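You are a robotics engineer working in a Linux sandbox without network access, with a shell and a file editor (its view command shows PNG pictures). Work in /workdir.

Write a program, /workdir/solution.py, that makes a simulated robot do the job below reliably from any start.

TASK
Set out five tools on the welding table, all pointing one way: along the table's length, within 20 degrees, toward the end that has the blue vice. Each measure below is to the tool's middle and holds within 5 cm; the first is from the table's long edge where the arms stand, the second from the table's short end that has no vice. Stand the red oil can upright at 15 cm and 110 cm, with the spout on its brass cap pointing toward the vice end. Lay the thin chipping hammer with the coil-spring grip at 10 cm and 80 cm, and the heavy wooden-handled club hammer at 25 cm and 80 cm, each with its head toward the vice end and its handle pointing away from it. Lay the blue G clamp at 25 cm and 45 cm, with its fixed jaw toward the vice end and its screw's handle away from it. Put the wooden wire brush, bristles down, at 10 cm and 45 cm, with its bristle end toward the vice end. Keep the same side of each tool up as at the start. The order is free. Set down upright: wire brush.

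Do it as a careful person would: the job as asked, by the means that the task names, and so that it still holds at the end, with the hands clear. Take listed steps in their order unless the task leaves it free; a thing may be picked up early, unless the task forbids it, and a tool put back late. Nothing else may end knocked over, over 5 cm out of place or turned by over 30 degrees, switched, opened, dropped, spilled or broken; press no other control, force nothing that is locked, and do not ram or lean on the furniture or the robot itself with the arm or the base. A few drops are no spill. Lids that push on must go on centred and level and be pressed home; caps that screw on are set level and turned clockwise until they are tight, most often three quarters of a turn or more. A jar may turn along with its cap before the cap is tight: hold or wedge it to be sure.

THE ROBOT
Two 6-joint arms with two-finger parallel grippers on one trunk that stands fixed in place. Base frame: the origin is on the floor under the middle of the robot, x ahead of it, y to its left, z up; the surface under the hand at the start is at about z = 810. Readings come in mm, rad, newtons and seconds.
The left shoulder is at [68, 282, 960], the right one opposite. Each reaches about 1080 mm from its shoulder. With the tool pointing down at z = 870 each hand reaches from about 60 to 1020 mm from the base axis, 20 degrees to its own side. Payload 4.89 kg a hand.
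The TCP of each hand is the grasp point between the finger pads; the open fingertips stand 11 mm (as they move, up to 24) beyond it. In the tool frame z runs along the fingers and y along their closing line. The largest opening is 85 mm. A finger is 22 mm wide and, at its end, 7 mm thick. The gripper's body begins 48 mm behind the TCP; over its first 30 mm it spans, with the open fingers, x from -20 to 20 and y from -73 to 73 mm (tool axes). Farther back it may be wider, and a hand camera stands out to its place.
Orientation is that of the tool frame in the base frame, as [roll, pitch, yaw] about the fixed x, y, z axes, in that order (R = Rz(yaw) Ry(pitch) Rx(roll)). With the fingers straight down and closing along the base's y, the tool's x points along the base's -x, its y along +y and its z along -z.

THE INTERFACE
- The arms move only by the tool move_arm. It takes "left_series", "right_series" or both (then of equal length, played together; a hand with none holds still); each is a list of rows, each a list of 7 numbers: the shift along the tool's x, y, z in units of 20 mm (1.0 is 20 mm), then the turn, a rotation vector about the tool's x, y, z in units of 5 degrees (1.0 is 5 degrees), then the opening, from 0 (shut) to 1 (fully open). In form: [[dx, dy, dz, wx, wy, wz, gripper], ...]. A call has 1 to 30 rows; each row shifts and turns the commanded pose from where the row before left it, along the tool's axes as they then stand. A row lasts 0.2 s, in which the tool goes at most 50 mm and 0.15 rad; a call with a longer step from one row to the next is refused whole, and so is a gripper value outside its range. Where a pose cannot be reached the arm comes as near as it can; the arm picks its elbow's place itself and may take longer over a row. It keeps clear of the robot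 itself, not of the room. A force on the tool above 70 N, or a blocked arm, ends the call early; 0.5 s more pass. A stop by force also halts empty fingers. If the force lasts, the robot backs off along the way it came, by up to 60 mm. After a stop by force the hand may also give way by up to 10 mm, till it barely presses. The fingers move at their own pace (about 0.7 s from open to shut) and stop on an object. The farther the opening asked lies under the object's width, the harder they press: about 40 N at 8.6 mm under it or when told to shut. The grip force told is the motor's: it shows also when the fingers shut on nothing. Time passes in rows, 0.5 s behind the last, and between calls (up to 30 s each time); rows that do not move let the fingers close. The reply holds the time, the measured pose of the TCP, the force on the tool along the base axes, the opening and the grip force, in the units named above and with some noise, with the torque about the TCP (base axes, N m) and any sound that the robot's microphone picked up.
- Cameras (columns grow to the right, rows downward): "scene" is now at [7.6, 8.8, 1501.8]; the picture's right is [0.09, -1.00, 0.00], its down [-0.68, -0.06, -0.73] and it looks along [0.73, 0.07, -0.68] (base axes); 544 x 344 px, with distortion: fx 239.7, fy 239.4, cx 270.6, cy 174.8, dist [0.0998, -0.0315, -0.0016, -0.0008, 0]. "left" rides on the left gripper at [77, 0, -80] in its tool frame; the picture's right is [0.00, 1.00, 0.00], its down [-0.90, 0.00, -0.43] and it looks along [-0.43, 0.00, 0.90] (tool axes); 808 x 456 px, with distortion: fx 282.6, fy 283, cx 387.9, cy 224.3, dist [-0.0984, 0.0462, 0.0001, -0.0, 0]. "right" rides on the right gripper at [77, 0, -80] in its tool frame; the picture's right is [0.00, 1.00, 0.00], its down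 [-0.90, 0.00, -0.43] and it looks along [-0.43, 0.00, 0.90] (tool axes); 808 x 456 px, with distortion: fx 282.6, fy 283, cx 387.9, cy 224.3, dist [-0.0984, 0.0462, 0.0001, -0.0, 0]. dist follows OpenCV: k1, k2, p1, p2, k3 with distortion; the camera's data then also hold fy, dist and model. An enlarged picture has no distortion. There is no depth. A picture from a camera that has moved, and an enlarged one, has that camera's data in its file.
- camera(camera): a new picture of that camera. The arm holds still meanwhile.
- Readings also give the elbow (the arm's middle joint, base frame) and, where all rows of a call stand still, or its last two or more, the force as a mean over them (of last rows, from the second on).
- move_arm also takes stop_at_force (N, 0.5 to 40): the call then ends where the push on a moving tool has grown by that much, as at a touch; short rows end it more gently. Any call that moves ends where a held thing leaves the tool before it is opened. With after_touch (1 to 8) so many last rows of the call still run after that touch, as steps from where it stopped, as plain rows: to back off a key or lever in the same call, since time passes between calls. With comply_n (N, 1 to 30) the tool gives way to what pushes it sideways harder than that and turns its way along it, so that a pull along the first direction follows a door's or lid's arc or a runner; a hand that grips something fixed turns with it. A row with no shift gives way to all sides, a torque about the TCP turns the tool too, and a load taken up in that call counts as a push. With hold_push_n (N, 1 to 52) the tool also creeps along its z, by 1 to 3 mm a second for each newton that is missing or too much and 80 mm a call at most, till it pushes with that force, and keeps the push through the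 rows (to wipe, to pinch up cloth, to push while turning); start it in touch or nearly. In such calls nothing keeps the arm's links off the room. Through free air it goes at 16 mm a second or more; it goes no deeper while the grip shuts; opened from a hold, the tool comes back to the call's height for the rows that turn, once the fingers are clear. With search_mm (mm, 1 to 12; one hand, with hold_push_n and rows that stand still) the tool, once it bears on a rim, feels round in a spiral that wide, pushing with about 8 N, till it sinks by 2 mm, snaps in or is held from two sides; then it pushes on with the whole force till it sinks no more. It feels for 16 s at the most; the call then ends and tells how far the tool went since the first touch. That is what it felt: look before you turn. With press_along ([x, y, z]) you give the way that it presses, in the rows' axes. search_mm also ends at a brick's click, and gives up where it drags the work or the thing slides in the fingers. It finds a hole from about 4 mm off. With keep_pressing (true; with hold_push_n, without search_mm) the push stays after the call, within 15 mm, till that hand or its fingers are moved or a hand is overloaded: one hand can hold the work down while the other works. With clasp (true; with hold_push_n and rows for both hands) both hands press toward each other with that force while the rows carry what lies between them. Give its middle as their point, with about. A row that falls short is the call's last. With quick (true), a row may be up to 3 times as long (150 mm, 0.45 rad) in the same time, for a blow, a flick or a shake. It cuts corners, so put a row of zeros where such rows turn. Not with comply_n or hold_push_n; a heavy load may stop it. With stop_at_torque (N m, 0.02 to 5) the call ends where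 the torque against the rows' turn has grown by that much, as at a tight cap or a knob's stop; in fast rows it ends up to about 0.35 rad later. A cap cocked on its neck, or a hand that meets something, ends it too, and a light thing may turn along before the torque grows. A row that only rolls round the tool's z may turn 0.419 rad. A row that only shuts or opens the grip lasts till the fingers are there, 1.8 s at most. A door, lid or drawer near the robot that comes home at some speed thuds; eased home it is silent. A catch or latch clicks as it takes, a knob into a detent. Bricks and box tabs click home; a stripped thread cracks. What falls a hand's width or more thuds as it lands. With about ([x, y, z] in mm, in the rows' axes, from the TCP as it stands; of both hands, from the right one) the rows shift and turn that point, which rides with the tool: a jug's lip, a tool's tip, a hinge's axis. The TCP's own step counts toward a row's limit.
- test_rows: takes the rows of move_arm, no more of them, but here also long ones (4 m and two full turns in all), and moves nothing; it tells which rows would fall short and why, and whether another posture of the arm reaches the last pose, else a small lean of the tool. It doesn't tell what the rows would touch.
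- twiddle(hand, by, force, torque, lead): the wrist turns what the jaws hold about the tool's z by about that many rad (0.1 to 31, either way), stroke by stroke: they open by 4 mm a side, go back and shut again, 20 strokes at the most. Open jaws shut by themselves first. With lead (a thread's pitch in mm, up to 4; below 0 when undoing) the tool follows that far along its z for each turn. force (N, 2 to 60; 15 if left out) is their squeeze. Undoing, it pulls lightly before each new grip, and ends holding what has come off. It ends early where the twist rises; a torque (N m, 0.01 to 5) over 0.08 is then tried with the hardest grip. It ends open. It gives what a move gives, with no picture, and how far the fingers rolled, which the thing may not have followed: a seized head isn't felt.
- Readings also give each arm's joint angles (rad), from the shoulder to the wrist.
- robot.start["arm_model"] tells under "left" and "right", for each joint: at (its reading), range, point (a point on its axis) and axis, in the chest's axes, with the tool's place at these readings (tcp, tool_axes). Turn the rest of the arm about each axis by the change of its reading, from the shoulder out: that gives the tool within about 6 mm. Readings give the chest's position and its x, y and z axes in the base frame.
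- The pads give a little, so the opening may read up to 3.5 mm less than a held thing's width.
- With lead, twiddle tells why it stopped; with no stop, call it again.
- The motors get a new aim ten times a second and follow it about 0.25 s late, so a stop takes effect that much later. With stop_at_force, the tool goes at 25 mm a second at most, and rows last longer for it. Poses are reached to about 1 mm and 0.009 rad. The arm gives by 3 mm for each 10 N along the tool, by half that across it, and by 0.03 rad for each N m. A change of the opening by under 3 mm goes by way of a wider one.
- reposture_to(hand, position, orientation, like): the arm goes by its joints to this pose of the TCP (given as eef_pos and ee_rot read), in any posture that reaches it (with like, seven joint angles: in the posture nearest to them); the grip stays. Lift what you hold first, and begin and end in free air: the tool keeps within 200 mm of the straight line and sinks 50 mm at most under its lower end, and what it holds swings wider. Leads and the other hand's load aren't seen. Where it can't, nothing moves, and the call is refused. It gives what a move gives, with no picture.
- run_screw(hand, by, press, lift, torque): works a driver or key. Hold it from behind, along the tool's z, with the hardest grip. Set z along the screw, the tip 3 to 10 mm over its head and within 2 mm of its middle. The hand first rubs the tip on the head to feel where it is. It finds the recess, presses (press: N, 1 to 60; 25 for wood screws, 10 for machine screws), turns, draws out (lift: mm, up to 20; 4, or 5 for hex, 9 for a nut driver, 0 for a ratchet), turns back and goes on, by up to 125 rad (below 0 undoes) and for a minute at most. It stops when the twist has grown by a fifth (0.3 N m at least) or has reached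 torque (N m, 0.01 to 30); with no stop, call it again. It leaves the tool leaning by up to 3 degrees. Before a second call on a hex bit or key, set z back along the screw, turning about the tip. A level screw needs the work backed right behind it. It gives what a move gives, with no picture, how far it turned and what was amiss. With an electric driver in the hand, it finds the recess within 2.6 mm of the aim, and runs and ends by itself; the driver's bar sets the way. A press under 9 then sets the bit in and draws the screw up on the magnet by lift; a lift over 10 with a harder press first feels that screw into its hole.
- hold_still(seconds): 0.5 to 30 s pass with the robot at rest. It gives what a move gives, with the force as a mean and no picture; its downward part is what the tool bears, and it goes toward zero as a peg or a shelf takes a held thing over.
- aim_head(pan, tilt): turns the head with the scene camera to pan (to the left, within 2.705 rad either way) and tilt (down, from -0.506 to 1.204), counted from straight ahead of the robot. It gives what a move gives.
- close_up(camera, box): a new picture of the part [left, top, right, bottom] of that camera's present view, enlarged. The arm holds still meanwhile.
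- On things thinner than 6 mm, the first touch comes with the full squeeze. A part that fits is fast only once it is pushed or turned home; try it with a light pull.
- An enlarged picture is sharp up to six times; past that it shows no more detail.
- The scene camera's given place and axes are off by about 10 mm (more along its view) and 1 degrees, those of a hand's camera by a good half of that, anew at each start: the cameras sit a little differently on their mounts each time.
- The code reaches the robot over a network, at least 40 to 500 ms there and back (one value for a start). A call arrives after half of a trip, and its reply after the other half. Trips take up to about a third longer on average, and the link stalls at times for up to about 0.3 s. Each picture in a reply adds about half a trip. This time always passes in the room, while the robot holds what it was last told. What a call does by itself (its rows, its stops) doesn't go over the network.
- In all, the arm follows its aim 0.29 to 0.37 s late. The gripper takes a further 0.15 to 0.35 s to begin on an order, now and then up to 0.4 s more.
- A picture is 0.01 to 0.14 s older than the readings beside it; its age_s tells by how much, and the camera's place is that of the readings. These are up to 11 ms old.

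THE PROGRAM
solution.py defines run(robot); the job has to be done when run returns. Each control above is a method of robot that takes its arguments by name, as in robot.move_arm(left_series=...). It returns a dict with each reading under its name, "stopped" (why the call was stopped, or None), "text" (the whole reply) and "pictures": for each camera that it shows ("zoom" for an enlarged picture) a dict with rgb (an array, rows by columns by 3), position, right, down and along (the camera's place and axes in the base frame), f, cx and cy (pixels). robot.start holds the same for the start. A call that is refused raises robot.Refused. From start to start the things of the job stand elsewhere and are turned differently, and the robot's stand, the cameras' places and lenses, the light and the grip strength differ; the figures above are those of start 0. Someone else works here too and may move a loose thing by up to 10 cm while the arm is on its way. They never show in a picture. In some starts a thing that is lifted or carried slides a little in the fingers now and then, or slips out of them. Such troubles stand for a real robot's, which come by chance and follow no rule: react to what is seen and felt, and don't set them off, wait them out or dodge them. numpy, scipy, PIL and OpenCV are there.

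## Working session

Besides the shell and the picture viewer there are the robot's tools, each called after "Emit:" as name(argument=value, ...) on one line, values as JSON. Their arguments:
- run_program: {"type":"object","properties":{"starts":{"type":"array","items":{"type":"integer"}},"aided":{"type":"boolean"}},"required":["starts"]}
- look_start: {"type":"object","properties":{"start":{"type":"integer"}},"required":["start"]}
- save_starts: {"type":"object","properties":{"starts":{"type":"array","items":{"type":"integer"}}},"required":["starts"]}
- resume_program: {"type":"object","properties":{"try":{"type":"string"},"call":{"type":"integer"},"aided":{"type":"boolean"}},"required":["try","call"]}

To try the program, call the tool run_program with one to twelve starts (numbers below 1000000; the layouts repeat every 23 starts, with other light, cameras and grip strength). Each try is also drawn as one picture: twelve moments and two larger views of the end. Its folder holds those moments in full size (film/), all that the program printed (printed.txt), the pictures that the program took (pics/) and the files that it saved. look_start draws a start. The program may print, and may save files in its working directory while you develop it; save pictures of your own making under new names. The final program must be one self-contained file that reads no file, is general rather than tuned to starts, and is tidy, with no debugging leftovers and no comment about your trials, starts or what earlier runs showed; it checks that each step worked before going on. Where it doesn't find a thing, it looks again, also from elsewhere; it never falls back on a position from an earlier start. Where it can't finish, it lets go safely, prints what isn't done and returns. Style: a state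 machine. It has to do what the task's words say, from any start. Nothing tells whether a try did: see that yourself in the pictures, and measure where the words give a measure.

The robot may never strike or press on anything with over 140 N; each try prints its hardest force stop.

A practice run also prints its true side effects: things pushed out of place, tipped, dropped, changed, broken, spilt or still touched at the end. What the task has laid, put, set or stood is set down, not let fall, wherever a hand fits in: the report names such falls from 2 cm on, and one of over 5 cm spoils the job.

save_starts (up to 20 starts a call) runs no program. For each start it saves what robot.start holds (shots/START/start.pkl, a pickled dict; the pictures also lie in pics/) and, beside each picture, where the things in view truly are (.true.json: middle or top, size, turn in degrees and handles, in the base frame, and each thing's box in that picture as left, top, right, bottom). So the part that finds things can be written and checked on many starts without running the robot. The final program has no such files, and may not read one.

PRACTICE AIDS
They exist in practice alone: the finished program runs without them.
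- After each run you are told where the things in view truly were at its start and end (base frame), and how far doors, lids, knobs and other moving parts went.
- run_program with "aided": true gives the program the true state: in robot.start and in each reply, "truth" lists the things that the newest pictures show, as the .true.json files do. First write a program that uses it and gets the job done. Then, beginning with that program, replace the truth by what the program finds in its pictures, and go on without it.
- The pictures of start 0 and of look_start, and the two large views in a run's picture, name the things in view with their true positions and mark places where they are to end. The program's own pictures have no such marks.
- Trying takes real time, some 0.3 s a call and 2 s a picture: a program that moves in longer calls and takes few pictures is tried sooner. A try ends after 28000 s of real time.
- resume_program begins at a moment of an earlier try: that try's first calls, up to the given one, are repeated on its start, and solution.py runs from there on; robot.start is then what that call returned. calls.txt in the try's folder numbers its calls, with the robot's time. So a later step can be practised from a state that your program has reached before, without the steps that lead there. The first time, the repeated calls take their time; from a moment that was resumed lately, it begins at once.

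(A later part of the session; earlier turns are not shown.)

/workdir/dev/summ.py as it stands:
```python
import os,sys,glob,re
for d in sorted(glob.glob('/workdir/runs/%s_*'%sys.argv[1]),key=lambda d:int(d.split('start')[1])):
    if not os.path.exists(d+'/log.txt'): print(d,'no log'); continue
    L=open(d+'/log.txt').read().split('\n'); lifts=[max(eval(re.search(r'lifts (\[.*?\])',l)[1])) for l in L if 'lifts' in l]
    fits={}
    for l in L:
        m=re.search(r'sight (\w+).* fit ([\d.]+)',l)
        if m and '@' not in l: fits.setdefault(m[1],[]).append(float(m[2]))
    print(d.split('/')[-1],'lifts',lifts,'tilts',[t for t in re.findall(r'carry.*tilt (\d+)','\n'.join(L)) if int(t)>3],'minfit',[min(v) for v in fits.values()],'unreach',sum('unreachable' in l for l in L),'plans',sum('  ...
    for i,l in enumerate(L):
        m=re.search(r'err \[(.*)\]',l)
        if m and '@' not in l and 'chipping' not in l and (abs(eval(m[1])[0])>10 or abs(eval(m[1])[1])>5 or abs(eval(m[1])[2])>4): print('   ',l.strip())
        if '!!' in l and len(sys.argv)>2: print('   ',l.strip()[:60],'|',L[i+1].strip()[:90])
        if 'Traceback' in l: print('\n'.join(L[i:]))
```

Emit:
run_program(starts=[29,30,31,32,33,34,35], aided=true)

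```text
start 29: the program ran to its end; ended at 305 s after 161 calls; force stops 0; side effects: none; picture: runs/015_start29/film.png
truly, at the start (base frame, mm): oil can middle [668.0, -329.0, 903.0], turned 175.0 degrees; welding table top [730.0, -150.0, 810.0], turned -90.0 degrees; chipping hammer middle [625.0, -76.0, 822.0], turned 34.0 degrees; club hammer middle [615.0, 231.0, 830.0], turned -62.0 degrees; g clamp middle [600.0, 460.0, 823.0], turned 175.0 degrees; wire brush middle [820.0, 414.0, 830.0], turned -105.0 degrees; stem beam clamp lever middle [760.0, -163.0, 918.0], turned to 0.0 degrees (shut 0.0, open 60.0); stem beam clamp arm middle [760.0, -225.0, 869.0], turned to 0.0 degrees (shut -2.0, open 82.0); spattered gas nozzle middle [652.0, -412.0, 827.0], turned -120.0 degrees; clamped stem beam middle [799.0, -240.0, 830.0], turned 0.0 degrees; spare gas nozzle middle [820.0, 120.0, 836.0], turned -90.0 degrees; square end beam middle [920.0, 284.0, 830.0], turned -90.0 degrees; square end beam clamp arm middle [935.0, 210.0, 869.0], turned to 0.0 degrees (shut -2.0, open 82.0); cotton rag middle [480.0, 630.0, 813.0]; square end beam clamp lever middle [997.0, 210.0, 918.0], turned to 0.0 degrees (shut 0.0, open 60.0)
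truly, at the end (base frame, mm): oil can middle [480.0, -327.0, 903.0], turned 90.0 degrees; welding table top [730.0, -150.0, 810.0], turned -90.0 degrees; chipping hammer middle [431.0, -32.0, 822.0], turned -90.0 degrees; club hammer middle [582.0, -33.0, 830.0], turned -90.0 degrees; g clamp middle [583.0, 320.0, 823.0], turned -90.0 degrees; wire brush middle [433.0, 319.0, 830.0], turned -90.0 degrees; square offcut middle [450.0, -600.0, 830.0], turned -90.0 degrees; square offcut middle [450.0, -700.0, 830.0], turned -90.0 degrees; cotton rag middle [480.0, 630.0, 813.0]; test plate middle [640.0, -650.0, 812.0], turned -86.0 degrees; thick plate middle [450.0, -850.0, 815.0], turned -90.0 degrees; torch trigger middle [711.0, -557.0, 827.0], slid to -0.0 (shut 0.0, open 5.0); spattered gas nozzle middle [652.0, -412.0, 827.0], turned -120.0 degrees
truly, parts that move: stem beam clamp lever turns from 0 (shut) to 60 (open) degrees: 0 at the start, 0 to 0 on the way, 0 at the end; stem beam clamp arm turns from -2 (shut) to 82 (open) degrees: 0 at the start, 0 to 0 on the way, 0 at the end; square end beam clamp arm turns from -2 (shut) to 82 (open) degrees: 0 at the start, 0 to 0 on the way, 0 at the end; square end beam clamp lever turns from 0 (shut) to 60 (open) degrees: 0 at the start, 0 to 0 on the way, 0 at the end; torch trigger slides from 0 (shut) to 5 (open) mm: -0 at the start, -0 to -0 on the way, -0 at the end; head beam clamp arm turns from -2 (shut) to 82 (open) degrees: 0 at the start, 0 to 0 on the way, 0 at the end; head beam clamp lever turns from 0 (shut) to 60 (open) degrees: 0 at the start, 0 to 0 on the way, 0 at the end; earth clamp magnet switch turns from 0 (shut) to 90 (open) degrees: 0 at the start, 0 to 0 on the way, 0 at the end
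All five tools are set out.

start 30: the program ran to its end; ended at 328 s after 176 calls; force stops 0; side effects: none; picture: runs/015_start30/film.png
truly, at the start (base frame, mm): oil can middle [616.0, -357.0, 903.0], turned -165.0 degrees; welding table top [780.0, -250.0, 810.0], turned -90.0 degrees; chipping hammer middle [604.0, -158.0, 822.0], turned 19.0 degrees; club hammer middle [597.0, 106.0, 830.0], turned -45.0 degrees; g clamp middle [549.0, 384.0, 823.0], turned -180.0 degrees; wire brush middle [841.0, 312.0, 830.0], turned -60.0 degrees; stem beam clamp lever middle [810.0, -263.0, 918.0], turned to 0.0 degrees (shut 0.0, open 60.0); stem beam clamp arm middle [810.0, -325.0, 869.0], turned to 0.0 degrees (shut -2.0, open 82.0); spattered gas nozzle middle [702.0, -512.0, 827.0], turned -120.0 degrees; clamped stem beam middle [849.0, -340.0, 830.0], turned 0.0 degrees; cotton rag middle [530.0, 530.0, 813.0]; spare gas nozzle middle [870.0, 20.0, 836.0], turned -90.0 degrees
truly, at the end (base frame, mm): oil can middle [530.0, -427.0, 903.0], turned 90.0 degrees; welding table top [780.0, -250.0, 810.0], turned -90.0 degrees; chipping hammer middle [480.0, -133.0, 822.0], turned -90.0 degrees; club hammer middle [631.0, -134.0, 830.0], turned -90.0 degrees; g clamp middle [632.0, 219.0, 823.0], turned -90.0 degrees; wire brush middle [481.0, 218.0, 830.0], turned -90.0 degrees; square offcut middle [500.0, -700.0, 830.0], turned -90.0 degrees; cotton rag middle [530.0, 530.0, 813.0]; square offcut middle [500.0, -800.0, 830.0], turned -90.0 degrees; spattered gas nozzle middle [702.0, -512.0, 827.0], turned -120.0 degrees; test plate middle [690.0, -750.0, 812.0], turned -86.0 degrees
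truly, parts that move: stem beam clamp lever turns from 0 (shut) to 60 (open) degrees: 0 at the start, 0 to 0 on the way, 0 at the end; stem beam clamp arm turns from -2 (shut) to 82 (open) degrees: 0 at the start, 0 to 0 on the way, 0 at the end; head beam clamp arm turns from -2 (shut) to 82 (open) degrees: 0 at the start, 0 to 0 on the way, 0 at the end; head beam clamp lever turns from 0 (shut) to 60 (open) degrees: 0 at the start, 0 to 0 on the way, 0 at the end; square end beam clamp arm turns from -2 (shut) to 82 (open) degrees: 0 at the start, 0 to 0 on the way, 0 at the end; square end beam clamp lever turns from 0 (shut) to 60 (open) degrees: 0 at the start, 0 to 0 on the way, 0 at the end; earth clamp magnet switch turns from 0 (shut) to 90 (open) degrees: 0 at the start, 0 to 0 on the way, 0 at the end; torch trigger slides from 0 (shut) to 5 (open) mm: -0 at the start, -0 to -0 on the way, -0 at the end
club hammer: no longer seen between the fingers
All five tools are set out.

start 31: the program ran to its end; ended at 444 s after 194 calls; force stops 0; side effects: none; picture: runs/015_start31/film.png
truly, at the start (base frame, mm): oil can middle [623.0, -333.0, 903.0], turned 32.0 degrees; welding table top [780.0, -250.0, 810.0], turned -90.0 degrees; chipping hammer middle [735.0, -118.0, 822.0], turned 0.0 degrees; club hammer middle [571.0, 157.0, 830.0], turned -13.0 degrees; g clamp middle [614.0, 407.0, 823.0], turned -2.0 degrees; wire brush middle [791.0, 347.0, 830.0], turned 85.0 degrees; stem beam clamp lever middle [810.0, -263.0, 918.0], turned to 0.0 degrees (shut 0.0, open 60.0); stem beam clamp arm middle [810.0, -325.0, 869.0], turned to 0.0 degrees (shut -2.0, open 82.0); cotton rag middle [530.0, 530.0, 813.0]
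truly, at the end (base frame, mm): oil can middle [532.0, -433.0, 903.0], turned 90.0 degrees; welding table top [780.0, -250.0, 810.0], turned -90.0 degrees; chipping hammer middle [482.0, -135.0, 822.0], turned -90.0 degrees; club hammer middle [631.0, -135.0, 830.0], turned -90.0 degrees; g clamp middle [632.0, 221.0, 823.0], turned -90.0 degrees; wire brush middle [483.0, 216.0, 830.0], turned -89.0 degrees; square offcut middle [500.0, -700.0, 830.0], turned -90.0 degrees; cotton rag middle [530.0, 530.0, 813.0]; square offcut middle [500.0, -800.0, 830.0], turned -90.0 degrees; spattered gas nozzle middle [702.0, -512.0, 827.0], turned -120.0 degrees
truly, parts that move: stem beam clamp lever turns from 0 (shut) to 60 (open) degrees: 0 at the start, 0 to 0 on the way, 0 at the end; stem beam clamp arm turns from -2 (shut) to 82 (open) degrees: 0 at the start, 0 to 0 on the way, 0 at the end; square end beam clamp arm turns from -2 (shut) to 82 (open) degrees: 0 at the start, 0 to 0 on the way, 0 at the end; square end beam clamp lever turns from 0 (shut) to 60 (open) degrees: 0 at the start, 0 to 0 on the way, 0 at the end; head beam clamp arm turns from -2 (shut) to 82 (open) degrees: 0 at the start, 0 to 0 on the way, 0 at the end; head beam clamp lever turns from 0 (shut) to 60 (open) degrees: 0 at the start, 0 to 0 on the way, 0 at the end; earth clamp magnet switch turns from 0 (shut) to 90 (open) degrees: 0 at the start, 0 to 0 on the way, 0 at the end; torch trigger slides from 0 (shut) to 5 (open) mm: -0 at the start, -0 to -0 on the way, -0 at the end
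chipping hammer: no longer seen between the fingers
wire brush: the fingers stand at 23 mm, not at its 30 mm
All five tools are set out.

start 32: the program ran to its end; ended at 415 s after 215 calls; force stops 0; side effects: none; picture: runs/015_start32/film.png
truly, at the start (base frame, mm): oil can middle [544.0, -356.0, 903.0], turned -178.0 degrees; welding table top [730.0, -250.0, 810.0], turned -90.0 degrees; chipping hammer middle [592.0, -164.0, 822.0], turned -167.0 degrees; club hammer middle [568.0, 46.0, 830.0], turned 170.0 degrees; g clamp middle [693.0, 498.0, 823.0], turned -9.0 degrees; wire brush middle [853.0, 253.0, 830.0], turned 85.0 degrees; stem beam clamp lever middle [760.0, -263.0, 918.0], turned to 0.0 degrees (shut 0.0, open 60.0); stem beam clamp arm middle [760.0, -325.0, 869.0], turned to 0.0 degrees (shut -2.0, open 82.0); cotton rag middle [480.0, 530.0, 813.0]; clamped stem beam middle [799.0, -340.0, 830.0], turned 0.0 degrees; spare gas nozzle middle [820.0, 20.0, 836.0], turned -90.0 degrees; spattered gas nozzle middle [652.0, -512.0, 827.0], turned -120.0 degrees; square end beam middle [920.0, 183.0, 830.0], turned -90.0 degrees; head beam clamp arm middle [935.0, -260.0, 869.0], turned to 0.0 degrees (shut -2.0, open 82.0); square end beam clamp arm middle [935.0, 110.0, 869.0], turned to 0.0 degrees (shut -2.0, open 82.0)
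truly, at the end (base frame, mm): oil can middle [481.0, -428.0, 903.0], turned 90.0 degrees; welding table top [730.0, -250.0, 810.0], turned -90.0 degrees; chipping hammer middle [431.0, -135.0, 822.0], turned -90.0 degrees; club hammer middle [580.0, -135.0, 830.0], turned -90.0 degrees; g clamp middle [580.0, 218.0, 823.0], turned -90.0 degrees; wire brush middle [432.0, 217.0, 830.0], turned -90.0 degrees; square offcut middle [450.0, -700.0, 830.0], turned -90.0 degrees; cotton rag middle [480.0, 530.0, 813.0]; square offcut middle [450.0, -800.0, 830.0], turned -90.0 degrees; spattered gas nozzle middle [652.0, -512.0, 827.0], turned -120.0 degrees; test plate middle [640.0, -750.0, 812.0], turned -86.0 degrees; torch trigger middle [711.0, -657.0, 827.0], slid to -0.0 (shut 0.0, open 5.0)
truly, parts that move: stem beam clamp lever turns from 0 (shut) to 60 (open) degrees: 0 at the start, 0 to 0 on the way, 0 at the end; stem beam clamp arm turns from -2 (shut) to 82 (open) degrees: 0 at the start, 0 to 0 on the way, 0 at the end; head beam clamp arm turns from -2 (shut) to 82 (open) degrees: 0 at the start, 0 to 0 on the way, 0 at the end; square end beam clamp arm turns from -2 (shut) to 82 (open) degrees: 0 at the start, 0 to 0 on the way, 0 at the end; torch trigger slides from 0 (shut) to 5 (open) mm: -0 at the start, -0 to -0 on the way, -0 at the end; head beam clamp lever turns from 0 (shut) to 60 (open) degrees: 0 at the start, 0 to 0 on the way, 0 at the end; square end beam clamp lever turns from 0 (shut) to 60 (open) degrees: 0 at the start, 0 to 0 on the way, 0 at the end; earth clamp magnet switch turns from 0 (shut) to 90 (open) degrees: 0 at the start, 0 to 0 on the way, 0 at the end
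wire brush: no longer seen between the fingers
wire brush: the hand met something on its way down
All five tools are set out.

start 33: the program ran to its end; ended at 423 s after 202 calls; force stops 0; side effects: none; picture: runs/015_start33/film.png
truly, at the start (base frame, mm): oil can middle [750.0, -380.0, 903.0], turned 30.0 degrees; welding table top [830.0, -200.0, 810.0], turned -90.0 degrees; chipping hammer middle [770.0, -114.0, 822.0], turned -170.0 degrees; club hammer middle [665.0, 146.0, 830.0], turned -13.0 degrees; g clamp middle [874.0, 533.0, 823.0], turned 40.0 degrees; wire brush middle [937.0, 252.0, 830.0], turned 92.0 degrees; cotton rag middle [580.0, 580.0, 813.0]; stem beam clamp lever middle [860.0, -213.0, 918.0], turned to 0.0 degrees (shut 0.0, open 60.0); stem beam clamp arm middle [860.0, -275.0, 869.0], turned to 0.0 degrees (shut -2.0, open 82.0); spattered gas nozzle middle [752.0, -462.0, 827.0], turned -120.0 degrees
truly, at the end (base frame, mm): oil can middle [582.0, -384.0, 903.0], turned 90.0 degrees; welding table top [830.0, -200.0, 810.0], turned -90.0 degrees; chipping hammer middle [532.0, -86.0, 822.0], turned -90.0 degrees; club hammer middle [683.0, -87.0, 830.0], turned -90.0 degrees; g clamp middle [682.0, 266.0, 823.0], turned -90.0 degrees; wire brush middle [532.0, 265.0, 830.0], turned -90.0 degrees; square offcut middle [550.0, -650.0, 830.0], turned -90.0 degrees; square offcut middle [550.0, -750.0, 830.0], turned -90.0 degrees; cotton rag middle [580.0, 580.0, 813.0]
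truly, parts that move: stem beam clamp lever turns from 0 (shut) to 60 (open) degrees: 0 at the start, 0 to 0 on the way, 0 at the end; stem beam clamp arm turns from -2 (shut) to 82 (open) degrees: 0 at the start, 0 to 0 on the way, 0 at the end; head beam clamp arm turns from -2 (shut) to 82 (open) degrees: 0 at the start, 0 to 0 on the way, 0 at the end; head beam clamp lever turns from 0 (shut) to 60 (open) degrees: 0 at the start, 0 to 0 on the way, 0 at the end; torch trigger slides from 0 (shut) to 5 (open) mm: -0 at the start, -0 to -0 on the way, -0 at the end; earth clamp magnet switch turns from 0 (shut) to 90 (open) degrees: 0 at the start, 0 to 0 on the way, 0 at the end; square end beam clamp arm turns from -2 (shut) to 82 (open) degrees: 0 at the start, 0 to 0 on the way, 0 at the end; square end beam clamp lever turns from 0 (shut) to 60 (open) degrees: 0 at the start, 0 to 0 on the way, 0 at the end
wire brush: stopped in row 10 (left hand): the held thing left the tool; the commanded pose is now the measured one
wire brush: stopped in row 7 (left hand): the held thing left the tool; the commanded pose is now the measured one
All five tools are set out.

start 34: the program ran to its end; ended at 405 s after 177 calls; force stops 0; side effects: none; picture: runs/015_start34/film.png
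truly, at the start (base frame, mm): oil can middle [665.0, -350.0, 903.0], turned -154.0 degrees; welding table top [830.0, -200.0, 810.0], turned -90.0 degrees; chipping hammer middle [720.0, -125.0, 822.0], turned -1.0 degrees; club hammer middle [628.0, 172.0, 830.0], turned -36.0 degrees; g clamp middle [603.0, 411.0, 823.0], turned -152.0 degrees; wire brush middle [891.0, 329.0, 830.0], turned 104.0 degrees; stem beam clamp lever middle [860.0, -213.0, 918.0], turned to 0.0 degrees (shut 0.0, open 60.0); cotton rag middle [580.0, 580.0, 813.0]; stem beam clamp arm middle [860.0, -275.0, 869.0], turned to 0.0 degrees (shut -2.0, open 82.0); spattered gas nozzle middle [752.0, -462.0, 827.0], turned -120.0 degrees; clamped stem beam middle [899.0, -290.0, 830.0], turned 0.0 degrees
truly, at the end (base frame, mm): oil can middle [582.0, -380.0, 903.0], turned 90.0 degrees; welding table top [830.0, -200.0, 810.0], turned -90.0 degrees; chipping hammer middle [531.0, -85.0, 822.0], turned -90.0 degrees; club hammer middle [683.0, -85.0, 830.0], turned -90.0 degrees; g clamp middle [682.0, 269.0, 823.0], turned -90.0 degrees; wire brush middle [533.0, 272.0, 830.0], turned -90.0 degrees; square offcut middle [550.0, -650.0, 830.0], turned -90.0 degrees; square offcut middle [550.0, -750.0, 830.0], turned -90.0 degrees; cotton rag middle [580.0, 580.0, 813.0]
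truly, parts that move: stem beam clamp lever turns from 0 (shut) to 60 (open) degrees: 0 at the start, 0 to 0 on the way, 0 at the end; stem beam clamp arm turns from -2 (shut) to 82 (open) degrees: 0 at the start, 0 to 0 on the way, 0 at the end; head beam clamp arm turns from -2 (shut) to 82 (open) degrees: 0 at the start, 0 to 0 on the way, 0 at the end; head beam clamp lever turns from 0 (shut) to 60 (open) degrees: 0 at the start, 0 to 0 on the way, 0 at the end; torch trigger slides from 0 (shut) to 5 (open) mm: -0 at the start, -0 to -0 on the way, -0 at the end; earth clamp magnet switch turns from 0 (shut) to 90 (open) degrees: 0 at the start, 0 to 0 on the way, 0 at the end; square end beam clamp arm turns from -2 (shut) to 82 (open) degrees: 0 at the start, 0 to 0 on the way, 0 at the end; square end beam clamp lever turns from 0 (shut) to 60 (open) degrees: 0 at the start, 0 to 0 on the way, 0 at the end
club hammer: no longer seen between the fingers
All five tools are set out.

start 35: the program ran to its end; ended at 298 s after 162 calls; force stops 0; side effects: none; picture: runs/015_start35/film.png
truly, at the start (base frame, mm): oil can middle [415.0, -499.0, 903.0], turned -54.0 degrees; welding table top [730.0, -250.0, 810.0], turned -90.0 degrees; chipping hammer middle [750.0, -145.0, 822.0], turned 172.0 degrees; club hammer middle [478.0, 56.0, 830.0], turned -61.0 degrees; g clamp middle [666.0, 505.0, 823.0], turned 136.0 degrees; wire brush middle [776.0, 230.0, 830.0], turned 79.0 degrees; stem beam clamp lever middle [760.0, -263.0, 918.0], turned to 0.0 degrees (shut 0.0, open 60.0); stem beam clamp arm middle [760.0, -325.0, 869.0], turned to 0.0 degrees (shut -2.0, open 82.0); clamped stem beam middle [799.0, -340.0,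 830.0], turned 0.0 degrees; spattered gas nozzle middle [652.0, -512.0, 827.0], turned -120.0 degrees; head beam clamp arm middle [935.0, -260.0, 869.0], turned to 0.0 degrees (shut -2.0, open 82.0); spare gas nozzle middle [820.0, 20.0, 836.0], turned -90.0 degrees; clamped head beam middle [920.0, -330.0, 830.0], turned -90.0 degrees; cotton rag middle [480.0, 530.0, 813.0]
truly, at the end (base frame, mm): oil can middle [479.0, -429.0, 903.0], turned 89.0 degrees; welding table top [730.0, -250.0, 810.0], turned -90.0 degrees; chipping hammer middle [430.0, -129.0, 822.0], turned -90.0 degrees; club hammer middle [580.0, -134.0, 830.0], turned -90.0 degrees; g clamp middle [581.0, 217.0, 823.0], turned -90.0 degrees; wire brush middle [432.0, 217.0, 830.0], turned -90.0 degrees; square offcut middle [450.0, -700.0, 830.0], turned -90.0 degrees; cotton rag middle [480.0, 530.0, 813.0]; square offcut middle [450.0, -800.0, 830.0], turned -90.0 degrees; spattered gas nozzle middle [652.0, -512.0, 827.0], turned -120.0 degrees; test plate middle [640.0, -750.0, 812.0], turned -86.0 degrees; torch trigger middle [711.0, -657.0, 827.0], slid to -0.0 (shut 0.0, open 5.0)
truly, parts that move: stem beam clamp lever turns from 0 (shut) to 60 (open) degrees: 0 at the start, 0 to 0 on the way, 0 at the end; stem beam clamp arm turns from -2 (shut) to 82 (open) degrees: 0 at the start, 0 to 0 on the way, 0 at the end; head beam clamp arm turns from -2 (shut) to 82 (open) degrees: 0 at the start, 0 to 0 on the way, 0 at the end; torch trigger slides from 0 (shut) to 5 (open) mm: -0 at the start, -0 to -0 on the way, -0 at the end; head beam clamp lever turns from 0 (shut) to 60 (open) degrees: 0 at the start, 0 to 0 on the way, 0 at the end; square end beam clamp lever turns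 from 0 (shut) to 60 (open) degrees: 0 at the start, 0 to 0 on the way, 0 at the end; square end beam clamp arm turns from -2 (shut) to 82 (open) degrees: 0 at the start, 0 to 0 on the way, 0 at the end; earth clamp magnet switch turns from 0 (shut) to 90 (open) degrees: 0 at the start, 0 to 0 on the way, 0 at the end
All five tools are set out.
```

```bash
cd /workdir; python dev/summ.py 015 v | cut -c1-200; echo; for s in 31 32 33; do echo == $s; awk '/plan wire/{f=1} /plan club/{f=0} f' runs/015_start$s/log.txt | grep -v "@\|approach\|relocate" | sed 's/wire brush//' | cut -c1-140 | head -36; done
```

```text
015_start29 lifts [22, 22, 58, 22, 29] tilts [] minfit [0.46, 0.6, 0.89, 0.73, 0.73] unreach 0 plans 5
015_start30 lifts [22, 22, 22, 22, 49] tilts [] minfit [0.51, 0.59, 0.87, 0.74, 0.73] unreach 0 plans 6
    !! no longer seen between the fingers | 174.1 descend club hammer pose [644, 61, 880, -44, 0, 0] open 55.9 grip 0 F [-0.6, 0.1, 0.
015_start31 lifts [22, 22, 22, 22, 29, 22] tilts ['4'] minfit [0.14, 0.52, 0.83, 0.69, 0.75] unreach 0 plans 7
    #18 sight oil can [782, -296, -127] fit 0.14 share 0.18 err [-154, 53, 21]
    !! no longer seen between the fingers | 163.3 descend chipping hammer pose [742, -119, 882, 0, 0, 0] open 45.1 grip 0 F [-0.5, 0.5
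    !! the fingers stand at 23 mm, not at its 30 mm | 301.0 carry wire brush pose [793, 379, 875, 85, 0, 0] open 23.3 grip 0 F [0.6, 0.1, -0.8] 
015_start32 lifts [22, 22, 29, 29, 43] tilts ['7'] minfit [0.51, 0.62, 0.83, 0.6, 0.69] unreach 0 plans 7
    !! no longer seen between the fingers | 234.2 descend wire brush pose [850, 232, 900, 84, 0, 0] open 45.0 grip 0 F [-0.2, 0.5, 0.7
    !! the hand met something on its way down | 278.3 narrow wire brush  (2s)
015_start33 lifts [22, 22, 22, 22, 22, 22, 22] tilts [] minfit [0.55, 0.55, 0.81, 0.73, 0.71] unreach 1 plans 7
    !! stopped in row 10 (left hand): the held thing left the to | 263.1 carry wire brush pose [824, 246, 876, -27, 0, 0] open 14.4 grip 0 F [-0.2, -0.3, 0.2
    !! stopped in row 7 (left hand): the held thing left the too | 299.9 carry wire brush pose [739, 266, 877, -15, 0, 0] open 23.5 grip 0 F [-0.2, 0.5, -0.5
015_start34 lifts [22, 22, 22, 22, 42] tilts [] minfit [0.53, 0.57, 0.89, 0.62, 0.73] unreach 0 plans 6
    !! no longer seen between the fingers | 215.3 descend club hammer pose [682, 136, 882, -36, 0, 0] open 56.4 grip 0 F [0.3, 0.1, 0.
015_start35 lifts [22, 62, 22, 22, 22] tilts ['10'] minfit [0.61, 0.59, 0.85, 0.76, 0.73] unreach 0 plans 5

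== 31
 276.8 plan  left flip 0 hold 35 open 55 lean 0.00 0.00 from [790, 346, 86] to [482, 219, -90] (10s)
      #32 sight  [790, 345, 85] fit 0.91 share 0.78 err [-2, 0, 0]
      #33 sight  [791, 343, 85] fit 0.91 share 0.72 err [-4, 0, 0]
      #34 sight  [791, 349, 85] fit 0.91 share 0.62 err [2, 0, 0]
 295.5 descend  pose [795, 379, 854, 85, 0, 0] open 55.3 grip 0 F [-0.4, 0.0, -0.6] tilt 0 (20s)
 299.2 grip  pose [794, 379, 854, 85, 0, 0] open 30.1 grip 22 F [-0.2, 0.5, -0.1] tilt 0 (5s)
      lifts [22, 22, 22, 22, 22, 22, 22, 22, 22, 22, 22, 22, 22, 22, 22, 22] bend [622, 212, -2]
  !! the fingers stand at 23 mm, not at its 30 mm
 301.0 carry  pose [793, 379, 875, 85, 0, 0] open 23.3 grip 0 F [0.6, 0.1, -0.8] tilt 0 (3s)
 307.3 recover  pose [792, 380, 954, 85, 0, 0] open 85.2 grip 0 F [0.7, 0.6, -0.3] tilt 0 (7s)
      #36 sight  [791, 346, 90] fit 0.89 share 1.00 err [0, 0, 0]
 312.6 plan  left flip 3 hold 35 open 55 lean 0.00 0.00 from [791, 346, -270] to [482, 219, -90] (4s)
      #37 sight  [790, 343, 90] fit 0.90 share 1.00 err [-3, 1, 0]
      #38 sight  [791, 345, 90] fit 0.91 share 0.94 err [-1, 0, 0]
      #39 sight  [790, 344, 90] fit 0.83 share 0.69 err [-2, 1, 0]
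 336.5 descend  pose [791, 378, 854, -90, 0, 0] open 55.1 grip 0 F [-0.2, -0.3, -0.1] tilt 0 (18s)
 340.3 grip  pose [791, 378, 854, -90, 0, 0] open 30.2 grip 21 F [-0.9, -0.6, -0.3] tilt 0 (4s)
      lifts [22, 22, 22, 22, 22, 22, 22, 22, 22, 22, 29, 29, 22, 22, 22, 22] bend [762, 211, -270]
 361.1 carry  pose [482, 184, 875, 90, 0, 0] open 30.2 grip 21 F [-0.9, 0.0, -1.1] tilt 0 (39s)
      lowered to 0.0 open 30.2
 370.0 set_down  pose [482, 183, 953, 90, 0, 0] open 85.1 grip 0 F [-0.3, 0.2, 0.1] tilt 0 (14s)
      #40 sight  [483, 218, -89] fit 0.89 share 1.00 err [-2, 0, 0]
 370.0 inspect   (3s)
 370.0 plan g clamp left flip 0 hold 8 open 50 lean 0.00 0.00 from [616, 407, -3] to [632, 219, -90] (3s)
      #41 sight G clamp [615, 407, -3] fit 0.82 share 1.00 err [1, 0, -1]
      #42 sight G clamp [616, 408, -1] fit 0.75 share 0.96 err [2, 1, 1]
      #43 sight G clamp [615, 408, -2] fit 0.77 share 0.78 err [1, 1, 0]
 390.3 descend g clamp pose [625, 444, 837, -3, 0, 0] open 50.0 grip 0 F [1.2, 0.2, 0.3] tilt 0 (21s)
 393.6 grip g clamp pose [625, 444, 837, -3, 0, 0] open 22.2 grip 36 F [0.7, 0.2, -0.2] tilt 0 (5s)
      lifts [22, 22, 22, 22, 22, 22, 22, 22, 22, 22, 22, 22, 22, 22, 22, 22] bend [622, 383, -47]
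 408.2 carry g clamp pose [670, 212, 858, -90, 0, 0] open 22.0 grip 36 F [0.3, -0.7, -5.3] tilt 4 (29s)
      lowered to 4.1 open 22.0
 416.6 set_down g clamp pose [669, 212, 936, -90, 0, 0] open 85.0 grip 0 F [0.6, -0.1, 0.1] tilt 0 (12s)
      #44 sight G clamp [632, 222, -91] fit 0.79 share 1.00 err [-1, 0, -1]
 416.6 inspect g clamp  (3s)
      #48 sight oil can [535, -434, -89] fit 0.63 share 1.00 err [1, 3, 1]
== 32
 222.0 plan  left flip 0 hold -22 open 45 lean 0.00 0.00 from [852, 251, 85] to [432, 219, -90] (9s)
      #28 sight  [852, 252, 85] fit 0.90 share 1.00 err [-1, 1, 0]
      #29 sight  [865, 321, 86] fit 0.93 share 0.91 err [1, 1, 0]
  !! no longer seen between the fingers
 234.2 descend  pose [850, 232, 900, 84, 0, 0] open 45.0 grip 0 F [-0.2, 0.5, 0.7] tilt 0 (12s)
 238.5 recover  pose [850, 232, 954, 84, 0, 0] open 85.2 grip 0 F [0.3, -0.4, 0.2] tilt 0 (6s)
      #31 sight  [865, 319, 85] fit 0.93 share 1.00 err [-1, 1, -1]
 242.7 plan  left flip 0 hold 35 open 55 lean 0.00 0.00 from [865, 319, 85] to [432, 219, -90] (5s)
      #32 sight  [864, 314, 85] fit 0.95 share 0.78 err [-6, 2, -1]
      #33 sight  [864, 314, 85] fit 0.93 share 0.75 err [-6, 2, -1]
 259.7 descend  pose [867, 350, 870, 86, 0, 0] open 55.0 grip 0 F [-1.2, 0.1, 2.9] tilt 0 (18s)
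 260.9 narrow   (2s)
      #34 sight  [864, 314, 85] fit 0.93 share 0.75 err [-6, 2, -1]
 268.6 descend  pose [868, 350, 866, 85, 0, 0] open 42.3 grip 0 F [-0.2, 0.0, 2.2] tilt 0 (13s)
 269.8 narrow   (2s)
      #35 sight  [864, 314, 85] fit 0.93 share 0.75 err [-6, 1, -1]
 277.1 descend  pose [865, 349, 865, 85, 0, 0] open 34.9 grip 0 F [-0.8, 0.3, 0.4] tilt 0 (13s)
  !! the hand met something on its way down
 278.3 narrow   (2s)
 282.0 recover  pose [865, 350, 953, 86, 0, 0] open 85.0 grip 0 F [0.1, 0.4, -1.0] tilt 0 (5s)
      #37 sight  [863, 319, 85] fit 0.94 share 1.00 err [-1, 1, 0]
 286.6 plan g clamp left flip 0 hold 8 open 50 lean 0.00 0.00 from [694, 497, -11] to [582, 218, -90] (5s)
      #38 sight G clamp [694, 496, -9] fit 0.82 share 1.00 err [1, -1, 0]
      #39 sight G clamp [693, 497, -10] fit 0.70 share 0.95 err [0, -1, -1]
      #40 sight G clamp [693, 497, -9] fit 0.69 share 0.82 err [1, -1, 0]
 306.3 descend g clamp pose [708, 532, 836, -10, 0, 0] open 50.2 grip 0 F [-0.1, -0.3, 0.6] tilt 0 (19s)
 308.9 grip g clamp pose [708, 532, 836, -9, 0, 0] open 21.7 grip 20 F [-0.6, -0.4, 1.7] tilt 0 (3s)
      lifts [29, 29, 29, 29, 29, 29, 22, 22, 22, 22, 22, 22, 22, 22, 22, 22] bend [643, 357, -50]
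 321.8 carry g clamp pose [618, 211, 860, -90, 0, 0] open 21.7 grip 20 F [-0.1, 0.2, -5.2] tilt 0 (22s)
      lowered to -1.2 open 21.7
 329.5 set_down g clamp pose [620, 208, 938, -90, 0, 0] open 85.4 grip 0 F [0.8, 0.2, -0.8] tilt 0 (12s)
      #41 sight G clamp [579, 216, -89] fit 0.83 share 1.00 err [2, -1, 1]
 329.5 inspect g clamp  (2s)
 329.5 plan  left flip 3 hold 65 open 55 lean 0.00 0.00 from [863, 319, -275] to [432, 219, -90] (2s)
      #42 sight  [863, 318, 85] fit 0.93 share 1.00 err [-2, 0, 0]
      #43 sight  [864, 318, 85] fit 0.89 share 1.00 err [-2, 0, 0]
== 33
 234.0 plan  left flip 3 hold -22 open 45 lean 0.00 0.00 from [936, 251, -267] to [532, 267, -90] (2s)
      unreachable left hand would fall short: row 4, 5 (row 4: joint 3 at its end (1 is at the shoulder); short by 11.0 mm and 0.0 rad; no c
      #28 sight  [937, 251, 92] fit 0.94 share 0.78 err [-1, 0, 0]
      #29 sight  [937, 250, 92] fit 0.94 share 0.78 err [-2, 1, 0]
      #30 sight  [937, 251, 92] fit 0.90 share 0.69 err [-1, 0, 0]
 251.6 descend  pose [938, 229, 854, -88, 0, 0] open 44.8 grip 0 F [0.1, 0.0, 0.4] tilt 0 (19s)
 255.1 grip  pose [938, 229, 854, -88, 0, 0] open 20.5 grip 22 F [-0.1, -0.2, -0.5] tilt 0 (4s)
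      lifts [22, 22, 22, 22, 22, 22, 22, 22, 22, 22, 22, 22, 22, 22, 22, 22] bend [742, 259, -179]
  !! stopped in row 10 (left hand): the held thing left the tool; the commanded pose is now the measured one
 263.1 carry  pose [824, 246, 876, -27, 0, 0] open 14.4 grip 0 F [-0.2, -0.3, 0.2] tilt 0 (16s)
 268.6 recover  pose [824, 246, 953, -27, 0, 0] open 85.3 grip 0 F [-0.3, 0.4, -0.3] tilt 0 (7s)
      #32 sight  [833, 255, 139] fit 0.94 share 1.00 err [-2, 1, 0]
 273.2 plan  left flip 3 hold 35 open 55 lean 0.00 0.00 from [833, 255, -221] to [532, 267, -90] (5s)
      #33 sight  [833, 255, 139] fit 0.95 share 1.00 err [-2, 1, 0]
      #34 sight  [833, 255, 139] fit 0.95 share 1.00 err [-2, 0, 0]
      #35 sight  [829, 259, 139] fit 0.92 share 0.69 err [3, 0, 0]
 291.9 descend  pose [807, 278, 853, -42, 0, 0] open 55.3 grip 0 F [0.3, -0.9, 0.2] tilt 0 (19s)
 295.5 grip  pose [807, 278, 854, -42, 0, 0] open 30.0 grip 22 F [-0.2, -0.2, -0.6] tilt 0 (5s)
      lifts [22, 22, 22, 22, 22, 22, 22, 22, 22, 22, 22, 22, 22, 22, 22, 22] bend [683, 261, -156]
  !! stopped in row 7 (left hand): the held thing left the tool; the commanded pose is now the measured one
 299.9 carry  pose [739, 266, 877, -15, 0, 0] open 23.5 grip 0 F [-0.2, 0.5, -0.5] tilt 0 (7s)
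 305.6 recover  pose [739, 266, 954, -15, 0, 0] open 85.2 grip 0 F [0.8, 0.8, -0.3] tilt 0 (7s)
      #37 sight  [795, 251, 151] fit 0.94 share 1.00 err [-2, 1, 0]
 310.2 plan  left flip 3 hold 35 open 55 lean 0.00 0.00 from [795, 251, -209] to [532, 267, -90] (5s)
      #38 sight  [795, 252, 151] fit 0.95 share 1.00 err [-2, 1, 0]
      #39 sight  [795, 251, 151] fit 0.95 share 1.00 err [-2, 1, 0]
      #40 sight  [795, 251, 151] fit 0.92 share 0.69 err [-2, 1, 0]
 328.7 descend  pose [766, 269, 854, -29, 0, 0] open 55.4 grip 0 F [-0.2, -0.2, -0.1] tilt 0 (17s)
 332.1 grip  pose [766, 269, 854, -30, 0, 0] open 29.9 grip 22 F [-0.5, -0.1, 0.1] tilt 0 (4s)
      lifts [22, 22, 22, 22, 22, 22, 22, 22, 22, 22, 22, 22, 22, 22, 22, 22] bend [664, 259, -150]
 345.6 carry  pose [532, 232, 876, 90, 0, 0] open 29.9 grip 22 F [0.0, 0.2, -0.8] tilt 0 (27s)
      lowered to 0.1 open 29.9
 353.5 set_down  pose [531, 233, 954, 90, 0, 0] open 84.9 grip 0 F [0.6, -0.3, 0.2] tilt 0 (13s)
      #41 sight  [531, 265, -90] fit 0.94 share 1.00 err [0, -1, 0]
 353.5 inspect   (3s)
 353.5 plan g clamp left flip 0 hold 8 open 50 lean 0.00 0.00 from [875, 533, 39] to [682, 267, -90] (2s)
```

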